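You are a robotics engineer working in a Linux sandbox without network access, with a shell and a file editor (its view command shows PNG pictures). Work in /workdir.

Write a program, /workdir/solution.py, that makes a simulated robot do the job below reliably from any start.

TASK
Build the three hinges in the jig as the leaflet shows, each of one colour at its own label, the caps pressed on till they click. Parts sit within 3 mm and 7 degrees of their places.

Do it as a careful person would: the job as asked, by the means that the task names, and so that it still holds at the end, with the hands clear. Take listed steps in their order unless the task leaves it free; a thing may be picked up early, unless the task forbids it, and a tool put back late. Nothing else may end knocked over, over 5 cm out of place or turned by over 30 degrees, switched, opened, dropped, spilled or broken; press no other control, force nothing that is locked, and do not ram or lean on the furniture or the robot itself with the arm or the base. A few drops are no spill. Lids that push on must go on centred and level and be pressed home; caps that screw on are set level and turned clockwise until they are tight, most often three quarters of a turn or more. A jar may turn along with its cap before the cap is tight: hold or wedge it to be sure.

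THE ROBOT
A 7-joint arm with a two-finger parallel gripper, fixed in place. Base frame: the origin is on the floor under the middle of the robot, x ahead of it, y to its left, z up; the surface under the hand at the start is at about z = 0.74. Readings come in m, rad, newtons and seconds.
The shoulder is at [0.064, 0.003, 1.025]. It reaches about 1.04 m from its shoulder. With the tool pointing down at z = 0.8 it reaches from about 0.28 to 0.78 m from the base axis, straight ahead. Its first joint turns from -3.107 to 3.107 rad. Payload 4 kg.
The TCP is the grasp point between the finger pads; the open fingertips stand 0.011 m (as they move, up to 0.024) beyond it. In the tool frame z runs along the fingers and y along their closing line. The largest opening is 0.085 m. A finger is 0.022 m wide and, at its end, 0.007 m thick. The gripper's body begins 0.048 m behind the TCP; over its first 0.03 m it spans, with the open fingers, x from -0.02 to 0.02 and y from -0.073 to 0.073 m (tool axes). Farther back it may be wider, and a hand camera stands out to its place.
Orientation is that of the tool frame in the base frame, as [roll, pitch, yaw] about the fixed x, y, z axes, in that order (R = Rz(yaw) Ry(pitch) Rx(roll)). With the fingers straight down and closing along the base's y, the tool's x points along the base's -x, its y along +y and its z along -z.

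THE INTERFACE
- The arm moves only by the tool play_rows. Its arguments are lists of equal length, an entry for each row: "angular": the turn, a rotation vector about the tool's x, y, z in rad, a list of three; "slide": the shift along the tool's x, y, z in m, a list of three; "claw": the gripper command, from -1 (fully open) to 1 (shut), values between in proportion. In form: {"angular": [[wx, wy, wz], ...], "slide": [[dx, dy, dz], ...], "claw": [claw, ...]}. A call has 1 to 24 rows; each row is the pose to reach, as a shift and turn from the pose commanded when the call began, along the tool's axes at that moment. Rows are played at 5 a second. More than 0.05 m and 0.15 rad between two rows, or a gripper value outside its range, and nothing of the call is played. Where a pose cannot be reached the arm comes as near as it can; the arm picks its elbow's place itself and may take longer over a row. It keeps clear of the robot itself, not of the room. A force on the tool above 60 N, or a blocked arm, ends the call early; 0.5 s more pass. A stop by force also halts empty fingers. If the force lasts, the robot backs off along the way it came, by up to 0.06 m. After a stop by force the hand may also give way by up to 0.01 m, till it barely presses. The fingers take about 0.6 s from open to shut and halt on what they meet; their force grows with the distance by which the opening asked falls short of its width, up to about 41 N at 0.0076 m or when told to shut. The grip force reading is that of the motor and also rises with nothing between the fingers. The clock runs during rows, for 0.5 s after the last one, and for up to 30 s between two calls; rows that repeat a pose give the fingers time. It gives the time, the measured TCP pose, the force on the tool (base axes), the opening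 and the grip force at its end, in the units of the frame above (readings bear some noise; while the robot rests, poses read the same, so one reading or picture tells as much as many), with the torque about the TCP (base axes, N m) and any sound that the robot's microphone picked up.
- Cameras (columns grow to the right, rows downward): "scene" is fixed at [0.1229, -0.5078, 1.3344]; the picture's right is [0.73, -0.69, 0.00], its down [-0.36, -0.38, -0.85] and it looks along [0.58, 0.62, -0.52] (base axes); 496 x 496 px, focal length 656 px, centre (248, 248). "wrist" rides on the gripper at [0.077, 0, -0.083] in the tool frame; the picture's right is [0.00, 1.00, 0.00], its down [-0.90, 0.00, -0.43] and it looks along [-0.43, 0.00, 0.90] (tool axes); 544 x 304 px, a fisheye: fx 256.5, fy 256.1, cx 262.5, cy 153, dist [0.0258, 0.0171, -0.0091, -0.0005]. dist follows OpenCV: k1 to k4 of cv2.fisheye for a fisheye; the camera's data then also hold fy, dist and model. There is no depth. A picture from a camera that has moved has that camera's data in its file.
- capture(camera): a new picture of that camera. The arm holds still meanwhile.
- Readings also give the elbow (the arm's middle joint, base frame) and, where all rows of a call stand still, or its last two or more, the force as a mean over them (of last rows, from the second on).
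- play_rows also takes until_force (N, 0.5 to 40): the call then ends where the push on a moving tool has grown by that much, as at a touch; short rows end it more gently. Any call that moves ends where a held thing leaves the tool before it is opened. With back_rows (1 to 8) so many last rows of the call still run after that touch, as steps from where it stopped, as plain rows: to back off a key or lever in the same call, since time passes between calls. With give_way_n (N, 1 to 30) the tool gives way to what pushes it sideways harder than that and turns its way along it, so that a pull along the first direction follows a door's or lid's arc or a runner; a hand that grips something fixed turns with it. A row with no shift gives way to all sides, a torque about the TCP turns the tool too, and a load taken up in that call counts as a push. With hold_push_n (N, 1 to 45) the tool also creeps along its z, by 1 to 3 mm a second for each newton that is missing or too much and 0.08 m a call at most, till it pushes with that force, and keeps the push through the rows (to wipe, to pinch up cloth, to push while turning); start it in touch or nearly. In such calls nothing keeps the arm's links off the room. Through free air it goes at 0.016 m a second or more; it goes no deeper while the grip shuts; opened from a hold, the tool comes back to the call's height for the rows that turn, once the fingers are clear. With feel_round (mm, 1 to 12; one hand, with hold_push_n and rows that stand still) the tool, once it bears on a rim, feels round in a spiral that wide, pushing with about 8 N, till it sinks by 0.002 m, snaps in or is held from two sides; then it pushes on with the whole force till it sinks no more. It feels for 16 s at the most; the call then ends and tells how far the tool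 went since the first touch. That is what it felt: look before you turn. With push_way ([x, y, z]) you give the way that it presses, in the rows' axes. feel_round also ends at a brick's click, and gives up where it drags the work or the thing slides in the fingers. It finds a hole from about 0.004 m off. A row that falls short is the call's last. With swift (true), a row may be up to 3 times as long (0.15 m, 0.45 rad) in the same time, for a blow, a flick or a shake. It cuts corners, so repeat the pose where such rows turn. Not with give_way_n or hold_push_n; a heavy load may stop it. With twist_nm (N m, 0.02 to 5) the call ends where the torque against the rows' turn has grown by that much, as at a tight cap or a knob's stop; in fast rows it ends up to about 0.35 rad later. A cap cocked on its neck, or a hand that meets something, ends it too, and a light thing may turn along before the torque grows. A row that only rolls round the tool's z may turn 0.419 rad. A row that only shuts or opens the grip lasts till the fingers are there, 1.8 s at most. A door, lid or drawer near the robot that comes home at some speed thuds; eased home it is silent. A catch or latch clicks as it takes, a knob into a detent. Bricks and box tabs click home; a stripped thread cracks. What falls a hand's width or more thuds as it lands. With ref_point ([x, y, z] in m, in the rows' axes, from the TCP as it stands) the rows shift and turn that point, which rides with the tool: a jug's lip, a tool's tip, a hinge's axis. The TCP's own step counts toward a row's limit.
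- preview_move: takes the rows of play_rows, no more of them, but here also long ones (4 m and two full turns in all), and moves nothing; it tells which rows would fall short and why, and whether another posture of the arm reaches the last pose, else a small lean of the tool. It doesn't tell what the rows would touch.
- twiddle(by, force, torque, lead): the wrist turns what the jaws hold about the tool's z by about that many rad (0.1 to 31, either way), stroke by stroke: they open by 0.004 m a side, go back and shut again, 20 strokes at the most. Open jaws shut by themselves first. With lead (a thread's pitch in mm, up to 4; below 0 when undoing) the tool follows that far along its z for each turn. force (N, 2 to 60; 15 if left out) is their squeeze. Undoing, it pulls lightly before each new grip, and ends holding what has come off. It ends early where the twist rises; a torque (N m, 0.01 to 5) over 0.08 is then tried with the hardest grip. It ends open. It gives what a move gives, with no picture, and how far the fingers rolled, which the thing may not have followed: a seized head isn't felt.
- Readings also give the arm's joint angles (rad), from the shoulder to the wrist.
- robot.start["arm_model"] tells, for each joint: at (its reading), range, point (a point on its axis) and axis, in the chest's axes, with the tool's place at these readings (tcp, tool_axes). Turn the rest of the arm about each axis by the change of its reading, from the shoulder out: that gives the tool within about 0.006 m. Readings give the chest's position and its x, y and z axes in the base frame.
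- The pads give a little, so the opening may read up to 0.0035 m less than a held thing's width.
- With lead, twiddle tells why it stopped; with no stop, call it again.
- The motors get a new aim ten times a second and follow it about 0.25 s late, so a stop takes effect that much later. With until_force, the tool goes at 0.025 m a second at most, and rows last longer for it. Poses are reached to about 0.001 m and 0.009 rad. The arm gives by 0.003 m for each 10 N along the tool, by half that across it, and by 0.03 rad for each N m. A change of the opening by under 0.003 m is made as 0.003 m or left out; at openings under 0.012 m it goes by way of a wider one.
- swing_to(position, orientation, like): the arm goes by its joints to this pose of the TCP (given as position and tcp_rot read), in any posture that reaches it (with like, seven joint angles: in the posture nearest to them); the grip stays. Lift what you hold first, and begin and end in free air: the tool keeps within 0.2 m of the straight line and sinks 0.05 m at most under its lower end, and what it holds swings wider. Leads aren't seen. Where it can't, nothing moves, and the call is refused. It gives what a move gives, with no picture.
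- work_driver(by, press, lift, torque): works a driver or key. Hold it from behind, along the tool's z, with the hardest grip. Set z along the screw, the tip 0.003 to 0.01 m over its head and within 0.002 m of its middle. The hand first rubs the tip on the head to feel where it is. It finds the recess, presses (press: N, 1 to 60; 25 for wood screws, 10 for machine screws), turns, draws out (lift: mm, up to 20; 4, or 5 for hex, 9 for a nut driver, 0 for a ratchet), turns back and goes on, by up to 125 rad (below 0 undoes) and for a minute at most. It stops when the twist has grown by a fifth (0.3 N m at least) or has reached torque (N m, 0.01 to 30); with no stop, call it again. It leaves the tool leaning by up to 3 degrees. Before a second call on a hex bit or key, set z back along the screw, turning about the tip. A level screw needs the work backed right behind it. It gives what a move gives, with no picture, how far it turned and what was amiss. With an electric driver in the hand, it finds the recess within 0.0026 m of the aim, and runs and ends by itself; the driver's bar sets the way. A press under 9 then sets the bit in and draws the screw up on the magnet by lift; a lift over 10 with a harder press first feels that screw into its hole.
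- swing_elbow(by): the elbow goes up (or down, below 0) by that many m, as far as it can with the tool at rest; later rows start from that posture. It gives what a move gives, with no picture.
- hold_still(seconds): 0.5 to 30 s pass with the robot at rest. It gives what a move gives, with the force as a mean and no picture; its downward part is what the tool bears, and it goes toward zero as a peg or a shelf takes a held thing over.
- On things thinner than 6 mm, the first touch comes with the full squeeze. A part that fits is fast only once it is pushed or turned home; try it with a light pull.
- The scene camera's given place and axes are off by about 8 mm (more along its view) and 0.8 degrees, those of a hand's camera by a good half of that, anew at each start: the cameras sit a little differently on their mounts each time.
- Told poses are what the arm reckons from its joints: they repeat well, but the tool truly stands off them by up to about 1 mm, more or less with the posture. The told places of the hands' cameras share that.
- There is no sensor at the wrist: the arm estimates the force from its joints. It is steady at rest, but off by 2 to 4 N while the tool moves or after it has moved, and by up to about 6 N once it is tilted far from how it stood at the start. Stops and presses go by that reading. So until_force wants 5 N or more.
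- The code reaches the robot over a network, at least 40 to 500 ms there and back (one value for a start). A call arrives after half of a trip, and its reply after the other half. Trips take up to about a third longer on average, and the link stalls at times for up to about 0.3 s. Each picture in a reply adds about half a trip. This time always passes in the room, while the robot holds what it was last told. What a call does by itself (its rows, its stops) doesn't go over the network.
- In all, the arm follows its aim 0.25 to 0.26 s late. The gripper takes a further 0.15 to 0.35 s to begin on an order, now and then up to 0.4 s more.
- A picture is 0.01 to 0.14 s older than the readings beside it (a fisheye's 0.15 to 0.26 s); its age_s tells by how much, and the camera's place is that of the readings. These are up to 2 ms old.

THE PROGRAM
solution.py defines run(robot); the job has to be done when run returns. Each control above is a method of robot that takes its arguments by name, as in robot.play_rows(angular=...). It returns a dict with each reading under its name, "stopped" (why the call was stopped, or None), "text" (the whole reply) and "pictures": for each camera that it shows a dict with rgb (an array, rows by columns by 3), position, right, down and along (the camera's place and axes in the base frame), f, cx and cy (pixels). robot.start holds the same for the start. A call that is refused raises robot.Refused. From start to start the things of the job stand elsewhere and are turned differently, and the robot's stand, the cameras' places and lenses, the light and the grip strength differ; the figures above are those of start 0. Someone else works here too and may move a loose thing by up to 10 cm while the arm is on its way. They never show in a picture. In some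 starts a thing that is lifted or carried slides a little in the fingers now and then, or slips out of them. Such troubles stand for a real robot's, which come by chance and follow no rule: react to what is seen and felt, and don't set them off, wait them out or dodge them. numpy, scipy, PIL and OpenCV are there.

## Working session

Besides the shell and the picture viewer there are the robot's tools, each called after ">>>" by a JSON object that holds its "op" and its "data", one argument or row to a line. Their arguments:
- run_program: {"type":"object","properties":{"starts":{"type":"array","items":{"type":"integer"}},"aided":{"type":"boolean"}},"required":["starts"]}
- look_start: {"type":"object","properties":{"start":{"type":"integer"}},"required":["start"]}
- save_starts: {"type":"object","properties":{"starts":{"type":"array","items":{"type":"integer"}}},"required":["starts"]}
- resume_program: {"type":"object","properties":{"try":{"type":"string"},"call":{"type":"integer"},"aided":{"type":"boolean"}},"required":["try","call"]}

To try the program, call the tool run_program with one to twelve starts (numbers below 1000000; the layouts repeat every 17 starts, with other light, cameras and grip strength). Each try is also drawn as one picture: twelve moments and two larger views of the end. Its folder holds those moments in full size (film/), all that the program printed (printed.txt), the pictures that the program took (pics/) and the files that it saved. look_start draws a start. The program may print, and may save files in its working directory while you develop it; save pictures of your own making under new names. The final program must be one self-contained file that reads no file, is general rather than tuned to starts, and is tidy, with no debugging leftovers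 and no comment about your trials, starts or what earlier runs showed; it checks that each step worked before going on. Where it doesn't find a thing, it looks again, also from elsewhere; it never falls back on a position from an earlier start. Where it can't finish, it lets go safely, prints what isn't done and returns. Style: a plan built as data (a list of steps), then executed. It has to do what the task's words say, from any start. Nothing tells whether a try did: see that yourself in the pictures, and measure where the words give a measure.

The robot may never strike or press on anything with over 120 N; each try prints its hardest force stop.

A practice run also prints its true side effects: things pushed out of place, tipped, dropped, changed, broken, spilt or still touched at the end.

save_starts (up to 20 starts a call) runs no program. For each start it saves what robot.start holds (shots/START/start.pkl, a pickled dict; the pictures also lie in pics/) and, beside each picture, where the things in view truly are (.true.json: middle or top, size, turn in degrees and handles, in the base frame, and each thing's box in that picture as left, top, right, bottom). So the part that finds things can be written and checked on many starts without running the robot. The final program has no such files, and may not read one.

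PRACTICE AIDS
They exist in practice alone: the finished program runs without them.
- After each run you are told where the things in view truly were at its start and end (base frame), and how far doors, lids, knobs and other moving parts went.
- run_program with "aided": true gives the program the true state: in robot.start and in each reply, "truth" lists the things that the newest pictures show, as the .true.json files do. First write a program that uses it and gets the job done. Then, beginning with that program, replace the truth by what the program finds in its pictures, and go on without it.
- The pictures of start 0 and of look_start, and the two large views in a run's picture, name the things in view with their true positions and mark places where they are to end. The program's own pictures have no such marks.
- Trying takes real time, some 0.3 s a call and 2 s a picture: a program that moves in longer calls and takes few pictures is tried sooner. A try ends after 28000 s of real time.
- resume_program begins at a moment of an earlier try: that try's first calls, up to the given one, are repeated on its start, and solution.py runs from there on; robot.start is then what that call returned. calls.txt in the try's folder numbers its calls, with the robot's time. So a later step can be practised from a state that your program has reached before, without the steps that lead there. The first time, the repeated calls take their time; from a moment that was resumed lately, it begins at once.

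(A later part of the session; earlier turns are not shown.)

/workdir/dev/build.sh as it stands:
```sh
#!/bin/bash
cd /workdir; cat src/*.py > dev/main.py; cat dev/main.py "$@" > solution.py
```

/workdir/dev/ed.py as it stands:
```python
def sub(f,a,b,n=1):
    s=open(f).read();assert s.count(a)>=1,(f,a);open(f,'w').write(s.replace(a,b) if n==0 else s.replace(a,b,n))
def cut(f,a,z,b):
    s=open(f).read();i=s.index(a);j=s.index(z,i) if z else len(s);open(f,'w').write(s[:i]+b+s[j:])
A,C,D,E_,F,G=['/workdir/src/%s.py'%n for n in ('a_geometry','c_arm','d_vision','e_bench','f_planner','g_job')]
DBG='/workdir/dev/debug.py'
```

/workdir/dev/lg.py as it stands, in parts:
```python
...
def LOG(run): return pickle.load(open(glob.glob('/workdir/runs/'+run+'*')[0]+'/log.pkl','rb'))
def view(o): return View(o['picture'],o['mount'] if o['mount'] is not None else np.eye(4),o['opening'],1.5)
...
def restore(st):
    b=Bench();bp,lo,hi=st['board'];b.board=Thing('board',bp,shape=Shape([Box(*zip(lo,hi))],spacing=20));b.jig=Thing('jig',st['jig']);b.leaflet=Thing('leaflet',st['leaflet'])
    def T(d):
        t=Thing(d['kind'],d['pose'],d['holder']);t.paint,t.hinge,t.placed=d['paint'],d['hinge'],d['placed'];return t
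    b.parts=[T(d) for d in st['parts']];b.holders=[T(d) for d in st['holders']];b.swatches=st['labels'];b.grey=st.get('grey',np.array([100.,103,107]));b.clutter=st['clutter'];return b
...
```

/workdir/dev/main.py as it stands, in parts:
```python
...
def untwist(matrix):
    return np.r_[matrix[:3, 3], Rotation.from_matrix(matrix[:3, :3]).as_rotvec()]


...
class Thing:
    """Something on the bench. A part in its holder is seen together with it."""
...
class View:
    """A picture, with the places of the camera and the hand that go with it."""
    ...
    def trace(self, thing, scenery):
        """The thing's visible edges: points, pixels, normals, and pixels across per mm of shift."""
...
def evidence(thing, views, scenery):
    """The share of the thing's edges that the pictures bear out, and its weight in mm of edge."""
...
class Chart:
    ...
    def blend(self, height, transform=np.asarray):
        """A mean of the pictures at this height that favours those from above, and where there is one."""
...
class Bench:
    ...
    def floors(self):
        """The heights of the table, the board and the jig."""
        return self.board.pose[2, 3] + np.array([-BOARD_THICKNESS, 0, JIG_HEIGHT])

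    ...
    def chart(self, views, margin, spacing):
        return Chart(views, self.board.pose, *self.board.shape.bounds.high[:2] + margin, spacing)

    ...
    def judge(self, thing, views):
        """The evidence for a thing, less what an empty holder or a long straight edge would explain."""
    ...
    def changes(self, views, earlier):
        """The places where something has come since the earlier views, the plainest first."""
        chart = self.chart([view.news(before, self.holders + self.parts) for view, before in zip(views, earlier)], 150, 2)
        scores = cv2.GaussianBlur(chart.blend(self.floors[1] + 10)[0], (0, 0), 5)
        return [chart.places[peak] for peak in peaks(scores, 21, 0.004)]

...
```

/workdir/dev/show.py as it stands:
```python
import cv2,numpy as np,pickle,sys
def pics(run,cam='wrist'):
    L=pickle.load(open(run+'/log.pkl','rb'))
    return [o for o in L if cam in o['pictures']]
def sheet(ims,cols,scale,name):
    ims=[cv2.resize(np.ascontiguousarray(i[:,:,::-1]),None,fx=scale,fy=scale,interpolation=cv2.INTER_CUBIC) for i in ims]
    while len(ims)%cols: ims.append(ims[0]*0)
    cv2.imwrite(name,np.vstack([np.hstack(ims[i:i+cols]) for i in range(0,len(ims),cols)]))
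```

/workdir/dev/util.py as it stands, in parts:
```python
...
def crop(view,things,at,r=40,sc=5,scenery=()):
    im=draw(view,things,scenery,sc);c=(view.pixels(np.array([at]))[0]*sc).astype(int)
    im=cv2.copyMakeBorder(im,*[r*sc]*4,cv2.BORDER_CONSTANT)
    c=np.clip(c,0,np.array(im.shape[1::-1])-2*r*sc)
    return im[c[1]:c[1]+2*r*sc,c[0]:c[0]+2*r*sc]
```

```bash
cd /workdir && cat src/d_vision.py
```

```text
# ---------------------------------------------------------------- pictures

FAINT = 4.0     # grey levels per pixel of an edge that is only just told from grain


def sample(image, pixels, mode=cv2.INTER_LINEAR):
    """The image's values at an array of (column, row) places."""
    places = pixels.astype(np.float32).reshape(len(pixels), -1, 2)
    return cv2.remap(image, places, None, mode).reshape(*pixels.shape[:-1], -1)


def edge_field(image):
    """The direction across the edges, doubled, with a length near 1 on clear ones."""
    across, down = (cv2.Sobel(image, cv2.CV_32F, *order, scale=1 / 8) for order in ((1, 0), (0, 1)))
    aa, dd, ad = (across ** 2).sum(2), (down ** 2).sum(2), (across * down).sum(2)
    around = 0.5 * (aa + dd + cv2.GaussianBlur(aa + dd, (0, 0), 1.5))
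    return np.dstack([aa - dd, 2 * ad]) / (around + FAINT ** 2)[..., None]


def doubled(normals):
    x, y = normals.T
    return np.c_[x * x - y * y, 2 * x * y]


class Thing:
    """Something on the bench. A part in its holder is seen together with it."""

    def __init__(self, kind, where, holder=False, shape=None, host=None):
        self.kind, self.pose, self.holder, self.own_shape = kind, where, holder, shape or SHAPES[kind]
        self.host, self.paint, self.hinge, self.placed = host, None, None, False

    @property
    def shape(self):
        return IN_HOLDER[self.kind] if self.holder else self.own_shape

    @property
    def looks(self):
        """The shape as pictures show it. The flanks of a fallen pin mirror the floor."""
        return SLIM_PIN if self.kind == 'pin' and abs(self.pose[2, 2]) < 0.8 else self.shape

    @property
    def middle(self):
        return moved(self.pose, self.shape.middle)

    def bare_holder(self):
        return Thing(self.kind + ' holder', self.pose)

    def points(self):
        return moved(self.pose, self.shape.skin)

    def distance(self, points):
        return self.shape.distance(moved(inv(self.pose), points))

    def hides(self, points, eye, swell=-0.06):
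        inverse = inv(self.pose)
        return self.shape.hides(moved(inverse, points), moved(inverse, eye), swell)


class View:
    """A picture, with the places of the camera and the hand that go with it."""

    def __init__(self, picture, mount=np.eye(4), opening=None, doubt=1.5):
        self.picture, self.doubt = picture, doubt
        self.image = cv2.GaussianBlur(picture['rgb'].astype(np.float32), (0, 0), 0.6)
        self.field = edge_field(self.image)
        self.muted, self.backdrop = np.zeros(self.field.shape[:2], np.uint8), None
        axes = np.array([picture[name] for name in ('right', 'down', 'along')]).T
        told = pose(Rotation.from_matrix(axes).as_matrix(), 1e3 * np.array(picture['position']))
        self.tool, self.camera = told @ inv(CAMERA), told @ mount
        self.hand = opening is not None and Thing('hand', self.tool, shape=Shape(fingers(opening), spacing=20))

    @property
    def eye(self):
        return self.camera[:3, 3]

    def pixels(self, points):
        lens = self.picture
        x, y, z = ((points - self.eye) @ self.camera[:3, :3]).T
        off_axis = np.hypot(x, y) + 1e-9
        angle = np.minimum(np.arctan2(off_axis, z), 1.3)
        spread_out = angle * np.polyval([*lens['dist'][::-1], 1], angle ** 2) if 'dist' in lens else np.tan(angle)
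        scale = spread_out / off_axis
        return np.c_[lens['cx'] + lens['f'] * scale * x, lens['cy'] + lens.get('fy', lens['f']) * scale * y]

    def sees(self, points):
        pixels = self.pixels(points)
        seen = ((pixels > 4) & (pixels < np.array(self.image.shape[1::-1]) - 5)).all(1)
        if self.hand:
            seen &= unit(points - self.eye) @ self.camera[:3, 2] > 0.6
            seen[seen] = ~self.hand.hides(points[seen], self.eye, self.doubt)
        return seen

    def trace(self, thing, scenery):
        """The thing's visible edges: points, pixels, normals, and pixels across per mm of shift."""
        edges = moved_edge(thing.pose, thing.looks.edges(moved(inv(thing.pose), self.eye)))
        edges = edges[self.sees(edges[:, :3])]
        sight = unit(thing.middle - self.eye)
        for other in scenery:
            aside = norm(np.cross(other.middle - self.eye, sight))
            if other is not thing and aside < other.shape.radius + thing.shape.radius:
                edges = edges[~other.hides(edges[:, :3], self.eye)]
        points = edges[:, :3]
        pixels = self.pixels(points)
        slopes = np.stack([self.pixels(points + 0.1 * axis) - pixels for axis in np.eye(3)], -1) / 0.1
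        along = np.einsum('nij,nj->ni', slopes, edges[:, 3:])
        normals = unit(along)[:, ::-1] * (-1, 1)
        clear = norm(along, axis=1) > 0.25 * norm(slopes, axis=(1, 2))
        return points[clear], pixels[clear], normals[clear], np.einsum('ni,nij->nj', normals, slopes)[clear]

    def nearest_edges(self, pixels, normals, span):
        """How far along each normal the likeliest edge lies, and how clear it is (0..1)."""
        steps = np.arange(-span - 1, span + 1.01, 0.5)
        places = pixels[:, None] + normals[:, None] * steps[:, None]
        sideways = normals[:, None, ::-1] * (-1, 1)
        profile = sum(sample(self.image, places + k * sideways, cv2.INTER_CUBIC) for k in (-0.8, 0, 0.8)) / 3
        slope = norm(profile[:, 2:] - profile[:, :-2], axis=2)
        before, here, after, steps = slope[:, :-2], slope[:, 1:-1], slope[:, 2:], steps[2:-2]
        appeal = ((here > before) & (here >= after)) * np.sqrt(here) * np.exp(-(steps / span) ** 2)
        best = np.arange(len(pixels)), appeal.argmax(1)
        before, here, after, found = before[best], here[best], after[best], appeal[best] > 0
        offsets = steps[best[1]] + found * 0.25 * (before - after) / np.minimum(before - 2 * here + after, -1e-6)
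        return offsets, found * here ** 2 / (here ** 2 + (1.5 * FAINT) ** 2)

    def agreement(self, pixels, normals):
        """How well the picture shows edges with these normals at these pixels (-1..1)."""
        return np.clip((sample(self.field, pixels) * doubled(normals)).sum(-1), -1, 1)

    def cover(self, things):
        """A mask of the pixels that the things take up."""
        mask = np.zeros_like(self.muted)
        for thing in things:
            cv2.fillConvexPoly(mask, cv2.convexHull(self.pixels(thing.points()).round().astype(np.int32)), 1)
        return cv2.dilate(mask, np.ones((5, 5)))

    def mute(self, backdrop):
        """From now on, the jig's own edges and the print on its labels are no evidence of a part."""
        columns, rows = self.trace(backdrop.jig, [])[1].round().astype(int).T
        edges = np.zeros_like(self.muted)
        edges[rows, columns] = 1
        self.muted, self.backdrop = cv2.dilate(edges, np.ones((5, 5))), backdrop

    def unexplained(self, things):
        """The edge field, blanked where the things are."""
        return self.field * (self.cover(things) | self.muted == 0)[..., None]

    def news(self, earlier, things):
        """A view of the edges that neither the things nor an earlier view from the same place account for."""
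        points = moved(self.camera, lattice((-150, 0, 150), (-100, 0, 100), [280]))
        warp, _ = cv2.estimateAffine2D(earlier.pixels(points), self.pixels(points), method=cv2.LMEDS)
        before = cv2.warpAffine(norm(earlier.field, axis=2), warp, self.field.shape[1::-1])
        news = copy.copy(self)
        news.image = np.maximum(norm(self.unexplained(things), axis=2) - cv2.dilate(before, np.ones((3, 3))) - 0.2, 0)
        return news


# ---------------------------------------------------------------- fitting
# How far a fit may go: shifts along, then turns about, the axes of a frame.

RESTING = (6, 6, 0.01, 1e-4, 1e-4, 0.2)
LEVEL = (6, 6, 6, 1e-4, 1e-4, 0.2)
FREE = (6, 6, 6, 0.3, 0.3, 0.3)
MOUNT_PLAY = (5, 5, 5, 0.01, 0.01, 0.01)
Evidence = namedtuple('Evidence', 'share weight')


def levers(points, slopes, frame):
    """Pixels across the edges for each shift and turn of the points in a frame."""
    return np.c_[slopes @ frame[:3, :3], np.cross(points - frame[:3, 3], slopes) @ frame[:3, :3]]


def fit(things, views, scenery, freedom, spans=(3, 2, 1.5, 1.5), frame=None, calibrate=False):
    """Moves the things, and when calibrating the camera on its mount, till the edges match.

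    Returns the change of the mount.
    """
    frames = [shift(*thing.middle) if frame is None else frame for thing in things]
    starts, cameras = [thing.pose for thing in things], [view.camera for view in views]
    stiffness = np.r_[np.tile(freedom, len(things)), MOUNT_PLAY if calibrate else [1e-9] * 6] ** -2.0
    state = np.zeros(len(stiffness))
    for span in spans:
        system, pull = np.diag(stiffness), -stiffness * state
        for (i, thing), view in itertools.product(enumerate(things), views):
            points, pixels, normals, slopes = view.trace(thing, scenery)
            if len(points) < 8:
                continue
            offsets, clearness = view.nearest_edges(pixels, normals, span)
            weights = 3 * clearness / (1 + (offsets / (0.45 * span)) ** 2) ** 2
            weights[points[:, 2] < thing.points()[:, 2].min() + 1] *= 0.2    # shadows blur the foot
            rows = np.c_[levers(points, slopes, frames[i]), -levers(points, slopes, view.camera)]
            index = np.r_[6 * i:6 * i + 6, -6:0]
            system[np.ix_(index, index)] += rows.T @ (rows * weights[:, None])
            pull[index] += rows.T @ (weights * offsets)
        state += np.linalg.solve(system, pull)
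        for i, thing in enumerate(things):
            thing.pose = frames[i] @ twist(state[6 * i:6 * i + 6]) @ inv(frames[i]) @ starts[i]
        for view, camera in zip(views, cameras):
            view.camera = camera @ twist(state[-6:])
    return twist(state[-6:])


def align(thing, views, scenery, ranges, frame=None):
    """Tries a grid of shifts and turns, one range for each of the six, and keeps the best."""
    frame = shift(*thing.middle) if frame is None else frame
    steps = [np.linspace(-size, size, 2 * math.ceil(size / grain) + 1)
             for size, grain in zip(ranges, [0.9] * 3 + [0.045] * 3)]
    trials = np.array(list(itertools.product(*steps)))
    scores = -0.04 * ((trials / np.maximum(ranges, 1e-9)) ** 2).sum(1)
    for view in views:
        points, pixels, normals, slopes = view.trace(thing, scenery)
        if len(points) >= 8:
            across = trials @ levers(points, slopes, frame).T
            scores += view.agreement(pixels + normals * across[..., None], normals).mean(1)
    thing.pose = frame @ twist(trials[scores.argmax()]) @ inv(frame) @ thing.pose


def evidence(thing, views, scenery):
    """The share of the thing's edges that the pictures bear out, and its weight in mm of edge."""
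    marks = []
    for view in views:
        points, pixels, normals, slopes = view.trace(thing, scenery)
        if view.backdrop and len(points):
            muted = view.muted[tuple(pixels.round().astype(int).T[::-1])] > 0
            counted = ~muted & ~view.backdrop.explains(points, slopes, view.eye)
            pixels, normals = pixels[counted], normals[counted]
        if len(pixels) >= 8:
            offsets, clearness = view.nearest_edges(pixels, normals, 1.5)
            marks.append(view.agreement(pixels, normals) * (clearness > 0) * np.exp(-(offsets / 1.1) ** 2))
    if not marks:
        return Evidence(0.0, 0.0)
    share = np.concatenate(marks).mean()
    return Evidence(share, (share - 0.22) * thing.shape.spacing * np.mean([len(m) for m in marks]))


def tints(colours):
    """Mainly the hue, which shadows and glints leave alone."""
    logs = np.log(colours + 12)
    return logs - 0.85 * logs.mean(-1, keepdims=True)


class Blot:
    """What stands out by its tint from the floors around a place."""

    def __init__(self, view, place, others, slabs):
        self.eye, sight, xs = view.eye, place - view.eye, np.linspace(-34, 34, 47)
        points = moved(shift(*place + 0.8 * sight) @ facing(sight), lattice(xs, xs, [0]))    # well behind the floors
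        points = points[view.sees(points)]
        for other in others:
            if norm(np.cross(other.middle - place, unit(sight))) < other.shape.radius + 35:
                points = points[~other.hides(points, view.eye, 1.5)]
        floors, swollen = (np.max([level * slab.hides(points, view.eye, swell) for level, slab in enumerate(slabs, 1)], 0)
                           for swell in (-1.2, 1.2))
        plain = (floors == swollen) & (np.bincount(floors)[floors] > 150)
        self.points, floors = points[plain], floors[plain]
        if len(self.points):
            seen = tints(sample(view.image, view.pixels(self.points)))
            if view.backdrop:
                seen -= view.backdrop.print_behind(self.points, view.eye)
            for floor in set(floors):
                seen[floors == floor] -= np.median(seen[floors == floor], 0)
            oddness = norm(seen, axis=1)
            self.oddness = np.minimum(oddness, np.percentile(oddness, 92))

    def match(self, thing):
        """The correlation of the blot with the thing's silhouette."""
        inside = thing.hides(self.points, self.eye, -0.5)
        return np.corrcoef(inside, self.oddness)[0, 1] if 50 < inside.sum() < len(inside) - 50 else 0.0


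def blot_match(thing, blots):
    return np.mean([blot.match(thing) for blot in blots] or [0.0])


def fit_silhouette(thing, blots, reach=0):
    """Turns and shifts a cap on its floor till it covers the blots best."""
    def stepped(x, y, yaw):
        other, middle = copy.copy(thing), moved(thing.pose, CAP_BALL * UP)
        other.pose = shift(x, y) @ shift(*middle) @ turn('z', yaw) @ shift(*-middle) @ thing.pose
        return other

    all_round = [(0, 0, yaw) for yaw in np.linspace(0, 2 * PI, 18, endpoint=False)]
    rounds = [lattice(np.arange(-reach, reach + 1, 4), np.arange(-reach, reach + 1, 4), [0]), all_round]
    rounds += [np.outer((0, -size, size), axis)
               for size in (2, 1.2, 1, 0.6, 0.4, 0.3, 0.2) for axis in np.diag([1, 1, 0.13])]
    for steps in rounds:
        thing.pose = max((stepped(*step) for step in steps), key=lambda other: blot_match(other, blots)).pose


def best_views(point, views, count):
    """The nearest views that show the point."""
    return sorted((view for view in views if view.sees(point[None])[0]), key=lambda view: norm(view.eye - point))[:count]


def paint(points, views, scenery=()):
    """The typical red, green and blue of the points."""
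    colours = [np.zeros((1, 3))]
    for view in views:
        seen = points[view.sees(points)]
        for thing in scenery:
            seen = seen[~thing.hides(seen, view.eye)]
        if len(seen):
            colours.append(sample(view.image, view.pixels(seen)))
    return np.median(np.vstack(colours), 0) + 1


def colour_gap(a, b):
    """How unlike two colours are; the hue counts for more than the brightness."""
    ratio = np.log(a / b)
    return ratio.mean() ** 2 + (ratio[0] - ratio[2]) ** 2


def upper_side(thing):
    """Points on the thing as it is seen from above, away from its outline."""
    radius = thing.shape.radius
    xs = np.arange(-radius, radius, 1.0)
    starts = thing.middle + lattice(xs, xs, [100])
    local, down = moved(inv(thing.pose), starts), np.tile(-thing.pose[2, :3], (len(starts), 1))
    spans = [solid.span(local, down, 0) for solid in thing.own_shape.solids]
    depth = np.min([np.where(leave > enter, enter, np.inf) for enter, leave in spans], 0)
    inside = ndimage.binary_erosion(np.isfinite(depth).reshape(len(xs), -1), iterations=2).ravel()
    return starts[inside] - np.outer(depth[inside], UP)


# ---------------------------------------------------------------- searching

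class Chart:
    """The pictures redrawn from straight above, over a rectangle of the bench."""

    def __init__(self, views, frame, half_length, half_width, spacing=1.3):
        self.views, self.frame, self.spacing = views, pose(frame[:3, :3], frame[:3, 3] * (1, 1, 0)), spacing
        xs, ys = np.arange(-half_length, half_length, spacing), np.arange(-half_width, half_width, spacing)
        self.places = moved(self.frame, lattice(xs, ys, [0])).reshape(len(xs), len(ys), 3).swapaxes(0, 1)
        self.fields = {}

    def blend(self, height, transform=np.asarray):
        """A mean of the pictures at this height that favours those from above, and where there is one."""
        coarse = cv2.resize(self.places, None, fx=1 / 6, fy=1 / 6, interpolation=cv2.INTER_AREA) + height * UP
        points, blank = coarse.reshape(-1, 3), np.zeros(self.places.shape, np.float32)
        total, weights = transform(blank), blank[..., :1] + 1e-9
        for view in self.views:
            weight = view.sees(points) * np.maximum(unit(view.eye - points)[:, 2], 0) ** 12
            if weight.any():
                pixels = view.pixels(self.places.reshape(-1, 3) + height * UP).reshape(*self.places.shape[:2], 2)
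                weight = cv2.resize(weight.reshape(coarse.shape[:2]), pixels.shape[1::-1])[..., None]
                total, weights = total + weight * transform(sample(view.image, pixels)), weights + weight
        return (total / weights).astype(np.float32), weights[..., 0] > 1e-7

    def largest(self, mask):
        """The places that make up the largest patch of the mask."""
        labels, _ = ndimage.label(ndimage.binary_closing(ndimage.binary_opening(mask, iterations=2), iterations=2))
        return self.places[(labels > 0) & (labels == np.bincount(labels[labels > 0], minlength=1).argmax())]

    def rectangle(self, mask, height):
        """The pose, length and width of the largest patch of the mask."""
        places = self.largest(mask)
        if not len(places):
            return shift(), 0, 0
        (x, y), (length, width), degrees = cv2.minAreaRect(places[:, :2].astype(np.float32))
        yaw = math.radians(degrees) + (PI / 2 if length < width else 0)
        return shift(x, y, height) @ turn('z', yaw), max(length, width), min(length, width)

    def matches(self, shape, rest, floor, level, turns):
        """Poses at which the shape's outline, level mm above the floor, shows, the clearest first."""
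        height = 4 * round((floor + level) / 4)
        if height not in self.fields:
            self.fields[height] = cv2.GaussianBlur(self.blend(height, edge_field)[0], (0, 0), 0.6)
        middle = moved(rest, shape.middle) * (1, 1, 0)
        rest = shift(*-middle) @ rest
        edges = moved_edge(rest, shape.edges(moved(inv(rest), 280 * UP)))
        edges = edges[(abs(edges[:, 2] - level) < 5.5) & (abs(edges[:, 5]) < 0.6)]
        reach = math.ceil(norm(edges[:, :2], axis=1).max() / self.spacing) + 1
        field = cv2.copyMakeBorder(self.fields[height], *[reach] * 4, cv2.BORDER_CONSTANT)
        best, best_yaws = np.zeros((2, *self.places.shape[:2]))
        for yaw in np.linspace(0, 2 * PI, turns, endpoint=False):
            edge = moved_edge(turn('z', yaw), edges)
            columns, rows = np.round(edge[:, :2] / self.spacing).astype(int).T + reach
            template = np.zeros((2 * reach + 1, 2 * reach + 1, 2), np.float32)
            np.add.at(template, (rows, columns), -doubled(unit(edge[:, 3:5])) / len(edge))
            score = cv2.matchTemplate(field, template, cv2.TM_CCORR)
            best_yaws[score > best], best = yaw, np.maximum(score, best)
        return [shift(*self.places[peak] + floor * UP) @ pose(self.frame[:3, :3]) @ turn('z', best_yaws[peak]) @ rest
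                for peak in peaks(best, 11, 0.35)]


class Backdrop:
    """The top of the jig as it looks with nothing on it."""

    def __init__(self, jig, views):
        self.jig, self.height = jig, jig.pose[2, 3] + JIG_HEIGHT
        self.chart = Chart(views, jig.pose, *jig.shape.bounds.high[:2], 0.5)
        colours = self.chart.blend(self.height)[0]
        self.field, self.print = edge_field(colours), tints(colours) - np.median(tints(colours), (0, 1))

    def behind(self, points, eye):
        """The pixels of the chart at which the lines of sight through the points end."""
        ends = eye + (points - eye) * (self.height - eye[2]) / (points - eye)[:, 2:]
        return (ends - self.chart.places[0, 0])[:, :2] @ self.chart.frame[:2, :2] / self.chart.spacing

    def print_behind(self, points, eye):
        return sample(self.print, self.behind(points, eye))

    def explains(self, points, slopes, eye):
        """Which of some edges lie along an edge of the print."""
        normals = unit(slopes[:, :2] @ self.chart.frame[:2, :2])
        places = self.behind(points, eye)[:, None] + normals[:, None] * np.array([[-1.5], [0], [1.5]])
        return (sample(self.field, places) * doubled(normals)[:, None]).sum(-1).max(1) > 0.3


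def peaks(scores, size, least):
    """The local maxima of an array, the highest first."""
    found = np.argwhere((scores == ndimage.maximum_filter(scores, size)) & (scores > least))
    return sorted(map(tuple, found), key=lambda peak: -scores[peak])


def attitudes(kind):
    """Turns that cover the ways in which a part can lie, if its two ends are taken as alike."""
    count, spins = (90, 24) if kind in LEAVES else (250, 1)
    ways = [turn('z', 2.4 * k) @ turn('y', math.acos(1 - k / count)) for k in range(count + 1)]
    return [where for way in ways for where in yaws(way, spins)]


def search_around(kind, spots, views, known, count):
    """Tries a part in every attitude with its lowest point level with each of the spots, and keeps the best."""
    fields = [cv2.GaussianBlur(view.unexplained(known), (0, 0), 2.2) for view in views]
    shape, centre, trials = SHAPES[kind], spots.mean(0), []
    for attitude in attitudes(kind):
        thing = Thing(kind, shift(*centre) @ attitude @ shift(*-shape.middle))
        lift = (centre[2] - thing.points()[:, 2].min()) * UP
        thing.pose, scores = shift(*lift) @ thing.pose, np.zeros(len(spots))
        for view, field in zip(views, fields):
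            edges = moved_edge(thing.pose, thing.looks.edges(moved(inv(thing.pose), view.eye)))[::2]
            pixels, offsets = view.pixels(edges[:, :3]), view.pixels(spots + lift) - view.pixels(thing.middle[None])
            along = unit(view.pixels(edges[:, :3] + edges[:, 3:]) - pixels)
            scores -= sample(field, pixels + offsets[:, None]).reshape(len(spots), -1) @ doubled(along).ravel() / len(edges) ** 0.7
        thing.pose = shift(*spots[scores.argmax()] - centre) @ thing.pose
        trials.append((scores.max(), thing))
    return [thing for _, thing in sorted(trials, key=lambda trial: -trial[0])[:count]]
```

```bash
cd /workdir && dev/py - <<'E'
from ed import *
sub(E_,"scores = cv2.GaussianBlur(chart.blend(self.floors[1] + 10)[0], (0, 0), 5)","scores = cv2.GaussianBlur(chart.blend(self.floors[1] + 10)[0][..., 0], (0, 0), 5)")
E
bash dev/build.sh dev/debug.py
for s in 100 101 109 152; do echo "--- $s"; grep -n -B12 -A10 "TROUBLE in locate\|TROUBLE in is_seated" runs/020_start$s/trace.txt | cut -c1-200 | head -32; done
```

```text
--- 100
20-[128] host shift [0. 0. 0.] goal [422.18 425.61 778.9 ]
21-[133] lowered: foot off [ 0.12 -0.14 -0.05] force [ 0.  -1.1  0. ] w 53.6
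22-[135] ===== square leaf 0
23-[135] plan c0.5 g0.4 w18 r702 p-0 h-30 -> r673 p0 h-90 jig
24-[141] locate [-0.22  0.1   0.  ] e0.65 off [ 0.1 -0.9  0.6] tilt 0/0
25-[147] picked w 17.3 grip change [-0.24 -0.   -0.18  0.    0.    0.  ]
26-[150] in hand foot [-0.1  -0.   -0.29] turn [ -2.53 -15.47  -3.11] e0.66 off [ 1.  -0.8  1. ] tilt 1/1
27-[150] host shift [-0.2   0.04  0.  ] goal [646.14 185.48 801.88]
28-[155] lowered: foot off [ 0.   -0.05  0.82] force [ 0.8 -1.6  0.3] w 17.3
29-[159] seat True [ 0.04  0.03  0.    0.22 15.15 -0.41] e0.68 off [ 0.9 -0.9  0.4] tilt 0/1
30-[159] ===== square leaf 1
31-[159] plan c0.5 g0.4 w18 r580 p0 h60 -> r652 p0 h-90 jig
32:[163] TROUBLE in locate the square leaf is not where it should be
33-[163] TROUBLE in pick the square leaf is not where it should be
34-[163] TROUBLE in carry the square leaf is not where it should be
35-[163] TROUBLE in mount_part the square leaf is not where it should be
36-[165] ===== square leaf 1
37-[180] recognise [413. 432. 753.] 17s ['square leaf e0.64 off [ 0.4 -0.4  0.6] tilt 0/0']
38-[180] plan c0.5 g0.4 w18 r581 p0 h60 -> r652 p0 h-90 jig
39-[184] locate [-0.27 -0.12  0.  ] e0.78 off [ 0.1 -0.5  0.6] tilt 0/0
40-[190] picked w 17.3 grip change [ 0.21 -0.   -0.26  0.    0.    0.  ]
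41-[193] in hand foot [-2.76  0.06  0.73] turn [  -8.49 -100.88    0.78] e0.76 off [0.4 0.6 0.1] tilt 5/6
42-[193] host shift [-0.07 -0.09  0.  ] goal [645.87  85.64 803.42]
--- 101
22-[162] host shift [-0.3   0.56  0.  ] goal [ 525.96 -185.57  776.41]
23-[167] lowered: foot off [ 0.47 -0.18  1.03] force [-3.6  0.8  3.7] w 17.1
24-[169] ===== square leaf 0
25-[169] plan c0.5 g0.4 w18 r631 p0 h110 -> r646 p0 h-70 jig
26-[176] locate [-0.2  -0.11  0.  ] e0.80 off [ 0.5 -0.5 -0.5] tilt 0/0
27-[182] picked w 17.1 grip change [-0.41  0.   -0.44  0.    0.    0.  ]
28-[186] in hand foot [ 0.45  0.25 -1.08] turn [-1.28 -8.39  6.41] e0.63 off [ 0.8 -1.1  0.5] tilt 1/0
29-[186] host shift [ 0.05 -0.14  0.  ] goal [637.06 107.31 799.98]
30-[191] lowered: foot off [0.1  0.48 0.91] force [-0.8  1.   4.2] w 17.1
31-[195] seat True [0.06 0.08 0.   6.36 6.75 3.23] e0.79 off [-0.2 -1.  -0.6] tilt 0/1
32-[195] ===== square leaf 1
33-[195] plan c0.5 g0.4 w18 r520 p0 h60 -> r672 p0 h-70 jig
34:[199] TROUBLE in locate the square leaf is not where it should be
35-[199] TROUBLE in pick the square leaf is not where it should be
36-[199] TROUBLE in carry the square leaf is not where it should be
37-[199] TROUBLE in mount_part the square leaf is not where it should be
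38-[201] ===== square leaf 1
39-[217] recognise [415. 344. 751.] 16s ['square leaf e0.71 off [ 0.1 -0.6 -0.5] tilt 0/0']
40-[217] plan c0.5 g0.4 w18 r524 p0 h60 -> r672 p0 h-70 jig
41-[221] locate [-0.15 -0.14  0.  ] e0.84 off [-0.1 -0.8 -0.5] tilt 0/0
42-[227] picked w 17.1 grip change [0.08 0.   0.52 0.   0.   0.  ]
43-[233] in hand foot [-0.94  0.15  0.35] turn [  2.79 -18.97   1.1 ] e0.76 off [ 0.3  0.3 -0.9] tilt 1/1
44-[233] host shift [-0.01  0.02  0.  ] goal [671.85  12.41 800.77]
--- 109
33-[207] host shift [0. 0. 0.] goal [ 492.8  -202.74  778.14]
34-[212] lowered: foot off [ 0.48  0.17 -0.09] force [-1.1  1.2  1.9] w 53.6
35-[214] ===== square leaf 0
36-[214] plan c0.5 g0.4 w18 r741 p-0 h-11 -> r708 p0 h90 jig
37-[218] locate [ 0.37 -0.33  0.  ] e0.74 off [-0.1  0.3  0.6] tilt 0/0
38-[224] picked w 17.0 grip change [ 0.3   0.   -0.23  0.    0.    0.  ]
39-[228] in hand foot [-0.19 -0.06  0.24] turn [  2.2  -11.72   5.24] e0.95 off [-1.   0.4  1.3] tilt 0/1
40-[228] host shift [ 0.13 -0.1   0.  ] goal [696.2  135.14 802.34]
41-[233] lowered: foot off [ 0.23 -0.04  0.56] force [-2.5 -0.7  0.6] w 17.0
42-[237] seat True [-0.14  0.75  0.    9.9  -3.82 -3.93] e0.79 off [-0.2  0.5  0.7] tilt 0/1
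43-[237] ===== square leaf 1
44-[237] plan c0.5 g0.4 w18 r514 p0 h-30 -> r696 p-0 h-90 jig
45:[241] TROUBLE in locate the square leaf is not where it should be
46-[241] TROUBLE in pick the square leaf is not where it should be
47-[241] TROUBLE in carry the square leaf is not where it should be
48-[241] TROUBLE in mount_part the square leaf is not where it should be
49-[243] ===== square leaf 1
50-[258] recognise [ 487. -215.  753.] 19s ['square leaf e0.70 off [-0.1  0.2  0.6] tilt 0/0']
51-[258] plan c0.5 g0.4 w18 r515 p0 h-30 -> r696 p-0 h-90 jig
52-[263] locate [ 0.02 -0.01 -0.  ] e0.89 off [-0.   0.2  0.6] tilt 0/0
53-[269] picked w 17.0 grip change [-0.28  0.   -0.08  0.    0.    0.  ]
54-[273] in hand foot [-0.28  0.08  0.06] turn [  3.85   0.28 -15.76] e0.73 off [-1.1  0.4  0.3] tilt 1/0
55-[273] host shift [ 0.02 -0.32  0.  ] goal [696.39  34.83 802.2 ]
--- 152
48-[232] host shift [-0.29  0.01  0.  ] goal [ 522.26 -188.9   775.25]
49-[237] lowered: foot off [2.58 2.6  0.62] force [0.  3.1 4.1] w 17.7
50-[239] ===== square leaf 0
51-[239] plan c0.5 g0.4 w18 r629 p-0 h110 -> r645 p-0 h-70 jig
52-[247] locate [ 0.59 -0.19  0.  ] e0.70 off [-0.2 -0.5 -0.4] tilt 0/0
53-[253] picked w 17.2 grip change [-0.06 -0.   -0.14  0.    0.    0.  ]
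54-[257] in hand foot [-0.31  0.4  -0.24] turn [ -3.88 -16.99  -7.12] e0.59 off [-1.8 -0.3 -1.2] tilt 1/1
55-[257] host shift [-0.26  0.12  0.  ] goal [636.64 106.18 801.26]
56-[262] lowered: foot off [-0.18  0.24 -0.26] force [1.  1.3 0.5] w 17.2
57-[266] seat True [ 0.18 -0.16  0.    4.17 18.65  3.03] e0.70 off [-1.5 -0.4 -0.7] tilt 0/1
58-[266] ===== square leaf 1
59-[266] plan c0.5 g0.4 w18 r519 p0 h60 -> r671 p-0 h-70 jig
60:[270] TROUBLE in locate the square leaf is not where it should be
61-[270] TROUBLE in pick the square leaf is not where it should be
62-[270] TROUBLE in carry the square leaf is not where it should be
63-[270] TROUBLE in mount_part the square leaf is not where it should be
64-[272] ===== square leaf 1
65-[289] recognise [412. 344. 752.] 15s ['square leaf e0.64 off [-0.5  0.1 -0.4] tilt 0/0']
66-[289] plan c0.5 g0.4 w18 r521 p0 h60 -> r671 p-0 h-70 jig
67-[293] locate [ 0.08 -0.5   0.  ] e0.81 off [-0.4 -0.3 -0.4] tilt 0/0
68-[299] picked w 17.2 grip change [ 0.16 -0.    0.27  0.    0.    0.  ]
69-[305] in hand foot [-1.75 -1.05  0.22] turn [ 30.99 -50.39   2.46] e0.73 off [-0.9  0.8 -2.2] tilt 0/3
70-[305] host shift [ 0.08 -0.11  0.  ] goal [671.12  12.04 801.06]
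```

```bash
cd /workdir && cat dev/util.py | head -40; cat dev/z7.py; dev/py - <<'E'
from lg import *
for run,n in (('020_start100',163),('020_start101',199),('020_start109',241),('020_start152',270)):
    L=LOG(run)
    c=[o for o in L if o.get('tag')=='carry' and o['n']<=n][-1]
    c2=[o for o in L if o.get('tag')=='carry' and o['n']>n][0]
    b=restore(c['state']);p=b.parts[c['part']];b2=restore(c2['state']);p2=b2.parts[c2['part']]
    lk=[o for o in L if o.get('tag')=='look' and o['n']<=n][-1]
    v=view(lk)
    print(run,'diff',untwist(inv(p.pose)@p2.pose).round(3),'e prior',b.judge(p,[v]),'e after',b2.judge(p2,[v]))
E
```

```text
import sys,pickle,json,time,glob
sys.path.insert(0,'/workdir/dev')
from main import *
import main
from show import sheet
np.set_printoptions(suppress=True,precision=2,linewidth=170)
def truth(k):
    T={}
    for c in ('scene','wrist'):
        for t in json.load(open('/workdir/shots/%d/pics/000_%s.true.json'%(k%17,c)))['things']:
            if 'centre' in t: T[(t['name'],tuple(t['centre']))]=t
    return list(T.values())
def draw(view,things,scenery=(),sc=3,col=(255,0,0)):
    im=cv2.resize(view.picture['rgb'],None,fx=sc,fy=sc,interpolation=cv2.INTER_CUBIC).copy()
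    for t in things:
        P,uv,n,_=view.trace(t,scenery)
        for p in uv: cv2.circle(im,tuple(np.round((p+.5)*sc-.5).astype(int)),1 if sc>3 else 0,col,-1)
    return im
def crop(view,things,at,r=40,sc=5,scenery=()):
    im=draw(view,things,scenery,sc);c=(view.pixels(np.array([at]))[0]*sc).astype(int)
    im=cv2.copyMakeBorder(im,*[r*sc]*4,cv2.BORDER_CONSTANT)
    c=np.clip(c,0,np.array(im.shape[1::-1])-2*r*sc)
    return im[c[1]:c[1]+2*r*sc,c[0]:c[0]+2*r*sc]
from lg import *
def guesses(b,p,vs):
    G=b.resting(Chart(vs,shift(*p),45,45))
    for kind in filter(b.lacks,PINCHES): G+=b.leaning(kind,p,vs)
    return b.ranked(G,vs)
if __name__=='__main__':
  rows=[]
  for a in sys.argv[1:]:
    run,n0=a.split(':')
    for n,b,p,vs,T in cases(run):
        if n!=int(n0): continue
        G=guesses(b,p,vs)
        print(run,n,[(t['name'],t['centre'],t['tilt']) for t in T if norm(np.array(t['centre'][:2])*1e3-p[:2])<35 and 'jig' not in t['name']])
        for g in G[:3]:
            c=np.log(paint(upper_side(g),vs)/b.grey)
            print('  ',g.kind,g.middle.round(),round(math.degrees(angle_between(g.pose[:3,2],UP))),np.round(b.judge(g,vs),2),[round(float(evidence(g,[v],b.scenery).share),2) for v in vs],c.round(2))
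        rows.append(np.hstack([crop(v,G[:1],G[0].middle if G else p,40,4,b.scenery) for i,v in enumerate((vs*2)[:4])]))
  cv2.imwrite('/workdir/tmp/a.png',np.vstack(rows)[...,::-1])
020_start100 diff [-1.08 -9.39 -0.    0.   -0.   -0.  ] e prior Evidence(share=np.float64(0.04436645937349154), weight=np.float64(-47.94795659103681)) e after Evidence(share=np.float64(0.5980226746445979), weight=np.float64(133.25299281222075))
020_start101 diff [ 1.07 -8.92  0.01 -0.   -0.    0.  ] e prior Evidence(share=np.float64(0.06474466754219449), weight=np.float64(-59.61804766379731)) e after Evidence(share=np.float64(0.7084107536175315), weight=np.float64(172.89740678060616))
020_start109 diff [-0.05  8.63 -0.01  0.   -0.   -0.01] e prior Evidence(share=np.float64(0.04000255610655648), weight=np.float64(-52.379256172992065)) e after Evidence(share=np.float64(0.6321458107061264), weight=np.float64(157.02755387903417))
020_start152 diff [-0.69 -7.98  0.    0.   -0.    0.  ] e prior Evidence(share=np.float64(0.09504463569226199), weight=np.float64(-47.42056075478658)) e after Evidence(share=np.float64(0.6597267032668654), weight=np.float64(156.98243306627097))
```

```bash
cd /workdir && for s in 100 101 109 152; do echo "--- $s"; grep -B60 "===== square leaf 0" runs/020_start$s/trace.txt | cut -c1-200 | head -50; done
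```

```text
--- 100
[50] found 14 hints [[440.0, 291.0, 747.0], [475.0, 422.0, 769.0], [621.0, 362.0, 769.0]]
[50] mount [  1.32   0.78 -10.34  -5.74   3.99   1.62] parts 14 holders 0
[50] ===== fallen -1
[66] recognise [440. 291. 753.] 27s ['square leaf e0.62 off [ 1.1 -0.1  1.1] tilt 90/90']
[66] plan c10.4 g2.7 w54 r520 p0 h-1 -> r542 p0 h-60 None
[70] locate [0.39 0.06 0.  ] e0.69 off [ 1.5 -0.   1.1] tilt 90/90
[75]     touch [430.3 294.6 759.2]
[77] floor felt -1.0 at off [-0.11 -0.43 -0.46]
[79] picked w 53.6 grip change [-0.2   0.    0.26  0.   -0.    0.  ]
[85] in hand foot [-0.04 -0.31  0.2 ] turn [16.29 -2.34 -8.3 ] e0.59 off [ 0.9 -0.1 -0.2] tilt 90/90
[85] host shift [0. 0. 0.] goal [420.47 340.84 762.19]
[90] lowered: foot off [ 0.03  0.51 -0.47] force [ 0.5 -0.6 -0.8] w 53.6
[110] recognise [425. 333. 753.] 69s ['square leaf e0.62 off [ 0.9 -0.2  0.9] tilt 90/90']
[110] plan c4.7 g3.2 w54 r543 p-41 h119 -> r600 p49 h142 None
[114] locate [-0.22  0.03  0.  ] e0.77 off [ 0.6 -0.1  0.9] tilt 90/90
[119]     touch [417.7 347.2 760.1]
[121] floor felt -0.9 at off [ 0.07 -0.03 -0.12]
[123] picked w 53.6 grip change [-0.49  0.   -0.48  0.   -0.    0.  ]
[128] in hand foot [ 4.63 -0.14  6.87] turn [ -2.17 259.46  -0.88] e0.86 off [-3.   2.6  0.8] tilt 1/15
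[128] host shift [0. 0. 0.] goal [422.18 425.61 778.9 ]
[133] lowered: foot off [ 0.12 -0.14 -0.05] force [ 0.  -1.1  0. ] w 53.6
[135] ===== square leaf 0
--- 101
[58] found 12 hints [[693.0, -230.0, 767.0], [467.0, 260.0, 756.0], [564.0, -207.0, 758.0], [690.0, -261.0, 767.0]]
[58] mount [ 2.91 -4.43 -1.16  1.71 -0.65 -7.43] parts 12 holders 1
[58] ===== fallen -1
[74] recognise [ 693. -230.  761.] 124s ['round leaf e0.68 off [ 0.4  0.1 -0.5] tilt 0/0']
[94] recognise [467. 260. 751.] 44s ['square leaf e0.63 off [ 0.9 -0.2 -0.8] tilt 92/92']
[111] recognise [ 564. -207.  761.] 6s ['cap e0.66 off [ 0.4  0.2 -0.6] tilt 94/94']
[111] plan c4.6 g2.7 w54 r535 p-43 h102 -> r544 p49 h150 None
[117] locate [ 0.43 -1.2   0.  ] e0.75 off [ 1.4 -1.4 -0.8] tilt 92/92
[122]     touch [459.9 273.  764.9]
[124] floor felt 0.1 at off [-0.27  0.6   0.58]
[126] picked w 54.0 grip change [ 0.08  0.   -0.98 -0.   -0.   -0.  ]
[126] TIGHT way 1 r535 p-42 h103 r559 p49 h150
[132] in hand foot [ 5.1  -0.37  6.42] turn [  1.54 229.53   4.3 ] e0.82 off [-4.   2.2 -1.6] tilt 1/13
[132] host shift [0. 0. 0.] goal [427.45 336.89 778.41]
[137] lowered: foot off [-0.24  0.26 -0.21] force [-0.5 -1.5 -1.8] w 54.0
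[139] plan c4.3 g1.3 w18 r594 p45 h-84 -> r559 p-49 h-135 cap holder
[147] locate [0. 0. 0.] e0.45 off [ 0.5  0.2 -0.7] tilt 94/94
[152]     touch [ 561.2 -191.2  774.3]
[154] floor felt 0.3 at off [0.07 0.4  0.23]
[156] picked w 17.1 grip change [-0.12  0.   -0.44  0.    0.    0.  ]
[162] in hand foot [0.81 0.16 0.11] turn [  0.52   1.99 -13.46] e0.52 off [ 0.4  0.7 -0.3] tilt 3/1
[162] host shift [-0.3   0.56  0.  ] goal [ 525.96 -185.57  776.41]
[167] lowered: foot off [ 0.47 -0.18  1.03] force [-3.6  0.8  3.7] w 17.1
[169] ===== square leaf 0
--- 109
[51] found 12 hints [[498.0, 258.0, 747.0], [555.0, -305.0, 769.0], [585.0, -212.0, 760.0], [553.0, -274.0, 769.0], [502.0, 298.0, 747.0]]
[51] mount [ 1.32 -2.02 -4.65 -8.31 12.41 -4.65] parts 12 holders 1
[51] ===== fallen -1
[66] recognise [498. 258. 753.] 144s ['square leaf e0.71 off [-0.6 -0.2  0.8] tilt 90/90']
[83] recognise [ 555. -305.  763.] 44s ['round leaf e0.75 off [-0.4  0.6  0.6] tilt 0/0']
[100] recognise [ 585. -212.  763.] 6s ['cap e0.75 off [-0.  -0.2  0.5] tilt 94/94']
[100] plan c10.5 g2.7 w54 r553 p-0 h-0 -> r525 p0 h-90 None
[106] locate [ 0.3  -0.11  0.  ] e0.71 off [-0.3 -0.3  0.8] tilt 90/90
[111]     touch [491.  256.9 759.3]
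[113] floor felt -0.8 at off [-0.32  0.13  0.38]
[115] picked w 53.6 grip change [-0.52 -0.   -0.18 -0.    0.    0.  ]
[121] in hand foot [ 0.03  0.08 -0.56] turn [  1.41 -13.57  -0.49] e0.64 off [-0.5  0.2  0.6] tilt 90/89
[121] host shift [0. 0. 0.] goal [432.8  298.16 761.61]
[126] lowered: foot off [-0.38  0.33  0.28] force [-3.2  0.9  3. ] w 53.6
[146] recognise [432. 289. 753.] 15s ['square leaf e0.72 off [-1.1  0.4  0.8] tilt 90/90']
[146] plan c3.8 g1.3 w18 r625 p45 h82 -> r605 p-49 h-135 cap holder
[152] locate [0. 0. 0.] e0.67 off [-0.1 -0.2  0.6] tilt 94/94
[157]     touch [ 583.9 -227.6  774.3]
[159] floor felt -0.9 at off [-0.06  0.46 -0.52]
[161] picked w 17.7 grip change [ 0.24 -0.   -0.16  0.    0.   -0.  ]
[167] in hand foot [-0.14  0.39  0.  ] turn [-0.83  0.44  9.29] e0.54 off [0.3 1.1 0.3] tilt 1/0
[167] host shift [-0.12 -0.24  0.  ] goal [ 576.3  -186.59  776.37]
[172]     touch [ 575.8 -187.5  783.4]
[177] in hand foot [-0.19 -0.03  0.02] turn [-0.01  0.34  0.97] e0.42 off [0.1 0.7 0.4] tilt 0/0
[177] host shift [-0.23 -0.05  0.  ] goal [ 576.12 -186.63  776.29]
[182] lowered: foot off [0.66 0.64 0.16] force [-1.3  2.2  3.1] w 17.7
[184] plan c4.9 g3.2 w54 r528 p-41 h90 -> r532 p49 h-112 None
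[191] locate [0.31 0.19 0.  ] e0.86 off [-0.8  0.6  0.8] tilt 90/90
[196]     touch [432.6 304.7 760. ]
[198] floor felt -0.9 at off [0.03 0.25 0.4 ]
[200] picked w 53.6 grip change [-0.13 -0.   -0.68  0.   -0.   -0.  ]
[207] in hand foot [4.82 0.4  5.94] turn [  0.47 227.74 -10.4 ] e0.89 off [-2.7 -3.7  0.7] tilt 0/13
[207] host shift [0. 0. 0.] goal [ 492.8  -202.74  778.14]
[212] lowered: foot off [ 0.48  0.17 -0.09] force [-1.1  1.2  1.9] w 53.6
[214] ===== square leaf 0
--- 152
[58] found 13 hints [[466.0, 260.0, 756.0], [562.0, -207.0, 759.0]]
[58] mount [ 5.53 -0.46  9.25 -4.32 -1.26 -2.37] parts 13 holders 1
[58] ===== fallen -1
[75] recognise [466. 260. 752.] 112s ['square leaf e0.63 off [-0.1 -0.1 -0.2] tilt 92/93']
[92] recognise [ 562. -207.  762.] 6s ['cap e0.62 off [-1.   0.1 -0.5] tilt 94/94']
[92] plan c4.3 g2.2 w54 r534 p-44 h101 -> r542 p49 h150 None
[98] locate [ 1.12 -0.77  0.  ] e0.68 off [ 0.5 -0.7 -0.2] tilt 92/93
[103]     touch [460.2 271.6 764. ]
[105] floor felt -1.0 at off [ 0.02 -0.55  0.35]
[107] picked w 54.1 grip change [-0.7   0.   -0.11 -0.   -0.   -0.  ]
[107] TIGHT way 1 r534 p-43 h102 r556 p49 h150
[113] in hand foot [4.34 0.24 4.74] turn [  5.87 228.84 -18.66] e0.76 off [-3.4  1.4 -0.7] tilt 1/13
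[113] host shift [0. 0. 0.] goal [424.13 336.69 775.06]
[118] lowered: foot off [-0.06  0.04 -0.87] force [1.2 0.4 0. ] w 54.1
[120] plan c4.6 g1.3 w18 r592 p45 h-81 -> r557 p-49 h-135 cap holder
[128] locate [0. 0. 0.] e0.59 off [-0.9  0.1 -0.4] tilt 94/94
[134] picked w 17.7 grip change [ 0.19 -0.   -0.14  0.    0.   -0.  ]
[140] in hand foot [-1.53  0.37  1.67] turn [-1.91  0.54  3.2 ] e0.60 off [ 0.9  2.5 -0.5] tilt 1/0
[140] host shift [-0.43 -0.01  0.  ] goal [ 522.93 -188.1   775.55]
[145]     touch [ 523.1 -187.9  782.8]
[150] in hand foot [-0.3   0.05  0.05] turn [-0.09  2.29  0.82] e0.55 off [ 0.7  2.2 -0.4] tilt 1/0
[150] host shift [0.03 0.3  0.  ] goal [ 523.14 -188.04  775.34]
[155]     touch [ 523.6 -187.6  782.7]
[160] in hand foot [ 0.03 -0.17  0.05] turn [ 0.55  2.18 -6.34] e0.65 off [ 0.3  2.3 -0.3] tilt 2/1
[160] host shift [-0.38  0.11  0.  ] goal [ 522.49 -188.38  775.08]
[165]     touch [ 522.4 -187.7  782.6]
[170] in hand foot [-0.05 -0.05  0.07] turn [ 0.49  2.42 -8.51] e0.53 off [0.6 2.4 0.1] tilt 1/1
[170] host shift [-0.25 -0.12  0.  ] goal [ 522.73 -188.41  775.01]
[175]     touch [ 523.  -189.2  782.6]
[180] in hand foot [-0.06 -0.06  0.03] turn [0.1  1.04 0.02] e0.62 off [0.7 2.6 0.1] tilt 1/0
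[180] host shift [-0.36  0.17  0.  ] goal [ 522.79 -188.3   775.31]
[185]     touch [ 523.4 -187.6  782.8]
[190] in hand foot [-0.04  0.01  0.05] turn [-0.    1.5   0.22] e0.51 off [1.2 1.8 0.4] tilt 1/0
[190] host shift [0.03 0.17 0.  ] goal [ 522.96 -188.12  774.83]
[195]     touch [ 521.6 -188.8  782.7]
[197] TIGHT way 1 r555 p-50 h-136 r542 p-50 h-136
[200] in hand foot [0.01 0.05 0.06] turn [-0.13  1.22  1.41] e0.59 off [ 1.   2.2 -0.2] tilt 1/0
[200] host shift [-0.28  0.24  0.  ] goal [ 522.44 -188.19  775.  ]
[205]     touch [ 523.4 -188.8  782.8]
[210] in hand foot [-0.09 -0.    0.05] turn [-0.07  1.13  1.93] e0.55 off [ 0.6  2.2 -0.3] tilt 1/0
[210] host shift [0.07 0.28 0.  ] goal [ 522.51 -188.29  775.12]
[215]     touch [ 522.1 -187.4  782.5]
[217] TIGHT way 1 r555 p-50 h-136 r539 p-50 h-136
[222] in hand foot [ 0.05 -0.03  0.04] turn [ 0.43  1.14 -8.22] e0.64 off [ 0.7  2.7 -0.4] tilt 1/0
[222] host shift [-0.22  0.22  0.  ] goal [ 522.34 -188.59  775.23]
[227]     touch [ 521.8 -190.8  782.3]
[232] in hand foot [-0.04 -0.17  0.03] turn [ 0.6   1.49 -6.83] e0.54 off [ 1.   3.  -0.1] tilt 1/1
[232] host shift [-0.29  0.01  0.  ] goal [ 522.26 -188.9   775.25]
[237] lowered: foot off [2.58 2.6  0.62] force [0.  3.1 4.1] w 17.7
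[239] ===== square leaf 0
```

```bash
cd /workdir && dev/py - <<'E'
from lg import *
rows=[]
for run,n in (('020_start100',128),('020_start109',207),('020_start152',140),('020_start101',162)):
    L=LOG(run)
    o=[o for o in L if o.get('tag')=='grip' and o['n']==n][0]
    v=View(o['picture'],o['mount'],o['opening'],0.3)
    a=Thing(o['part'][0],o['prior']);b=Thing(o['part'][0],o['part'][1])
    print(run,evidence(a,[v],[]),evidence(b,[v],[]),len(v.trace(a,[])[0]),len(v.trace(b,[])[0]))
    r=70 if 'leaf' in a.kind else 35
    rows.append(np.hstack([cv2.resize(crop(v,t,a.middle,r,420//(2*r)*1),(420,420)) for t in ([],[a],[b])]))
cv2.imwrite('tmp/a.png',np.vstack(rows)[...,::-1])
E
```

```text
020_start100 Evidence(share=np.float64(0.08887846317585522), weight=np.float64(-35.59949724775531)) Evidence(share=np.float64(0.8566476879887115), weight=np.float64(141.33578673349396)) 181 148
020_start109 Evidence(share=np.float64(0.1890873384917659), weight=np.float64(-7.4654077542385355)) Evidence(share=np.float64(0.8883976626087021), weight=np.float64(154.39986006261017)) 161 154
020_start152 Evidence(share=np.float64(0.4294171158542824), weight=np.float64(14.135655320164062)) Evidence(share=np.float64(0.6001487662832468), weight=np.float64(28.511157471243507)) 45 50
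020_start101 Evidence(share=np.float64(0.1683665445761745), weight=np.float64(-3.2529076917010062)) Evidence(share=np.float64(0.5364256588783397), weight=np.float64(20.40945499765291)) 42 43
```

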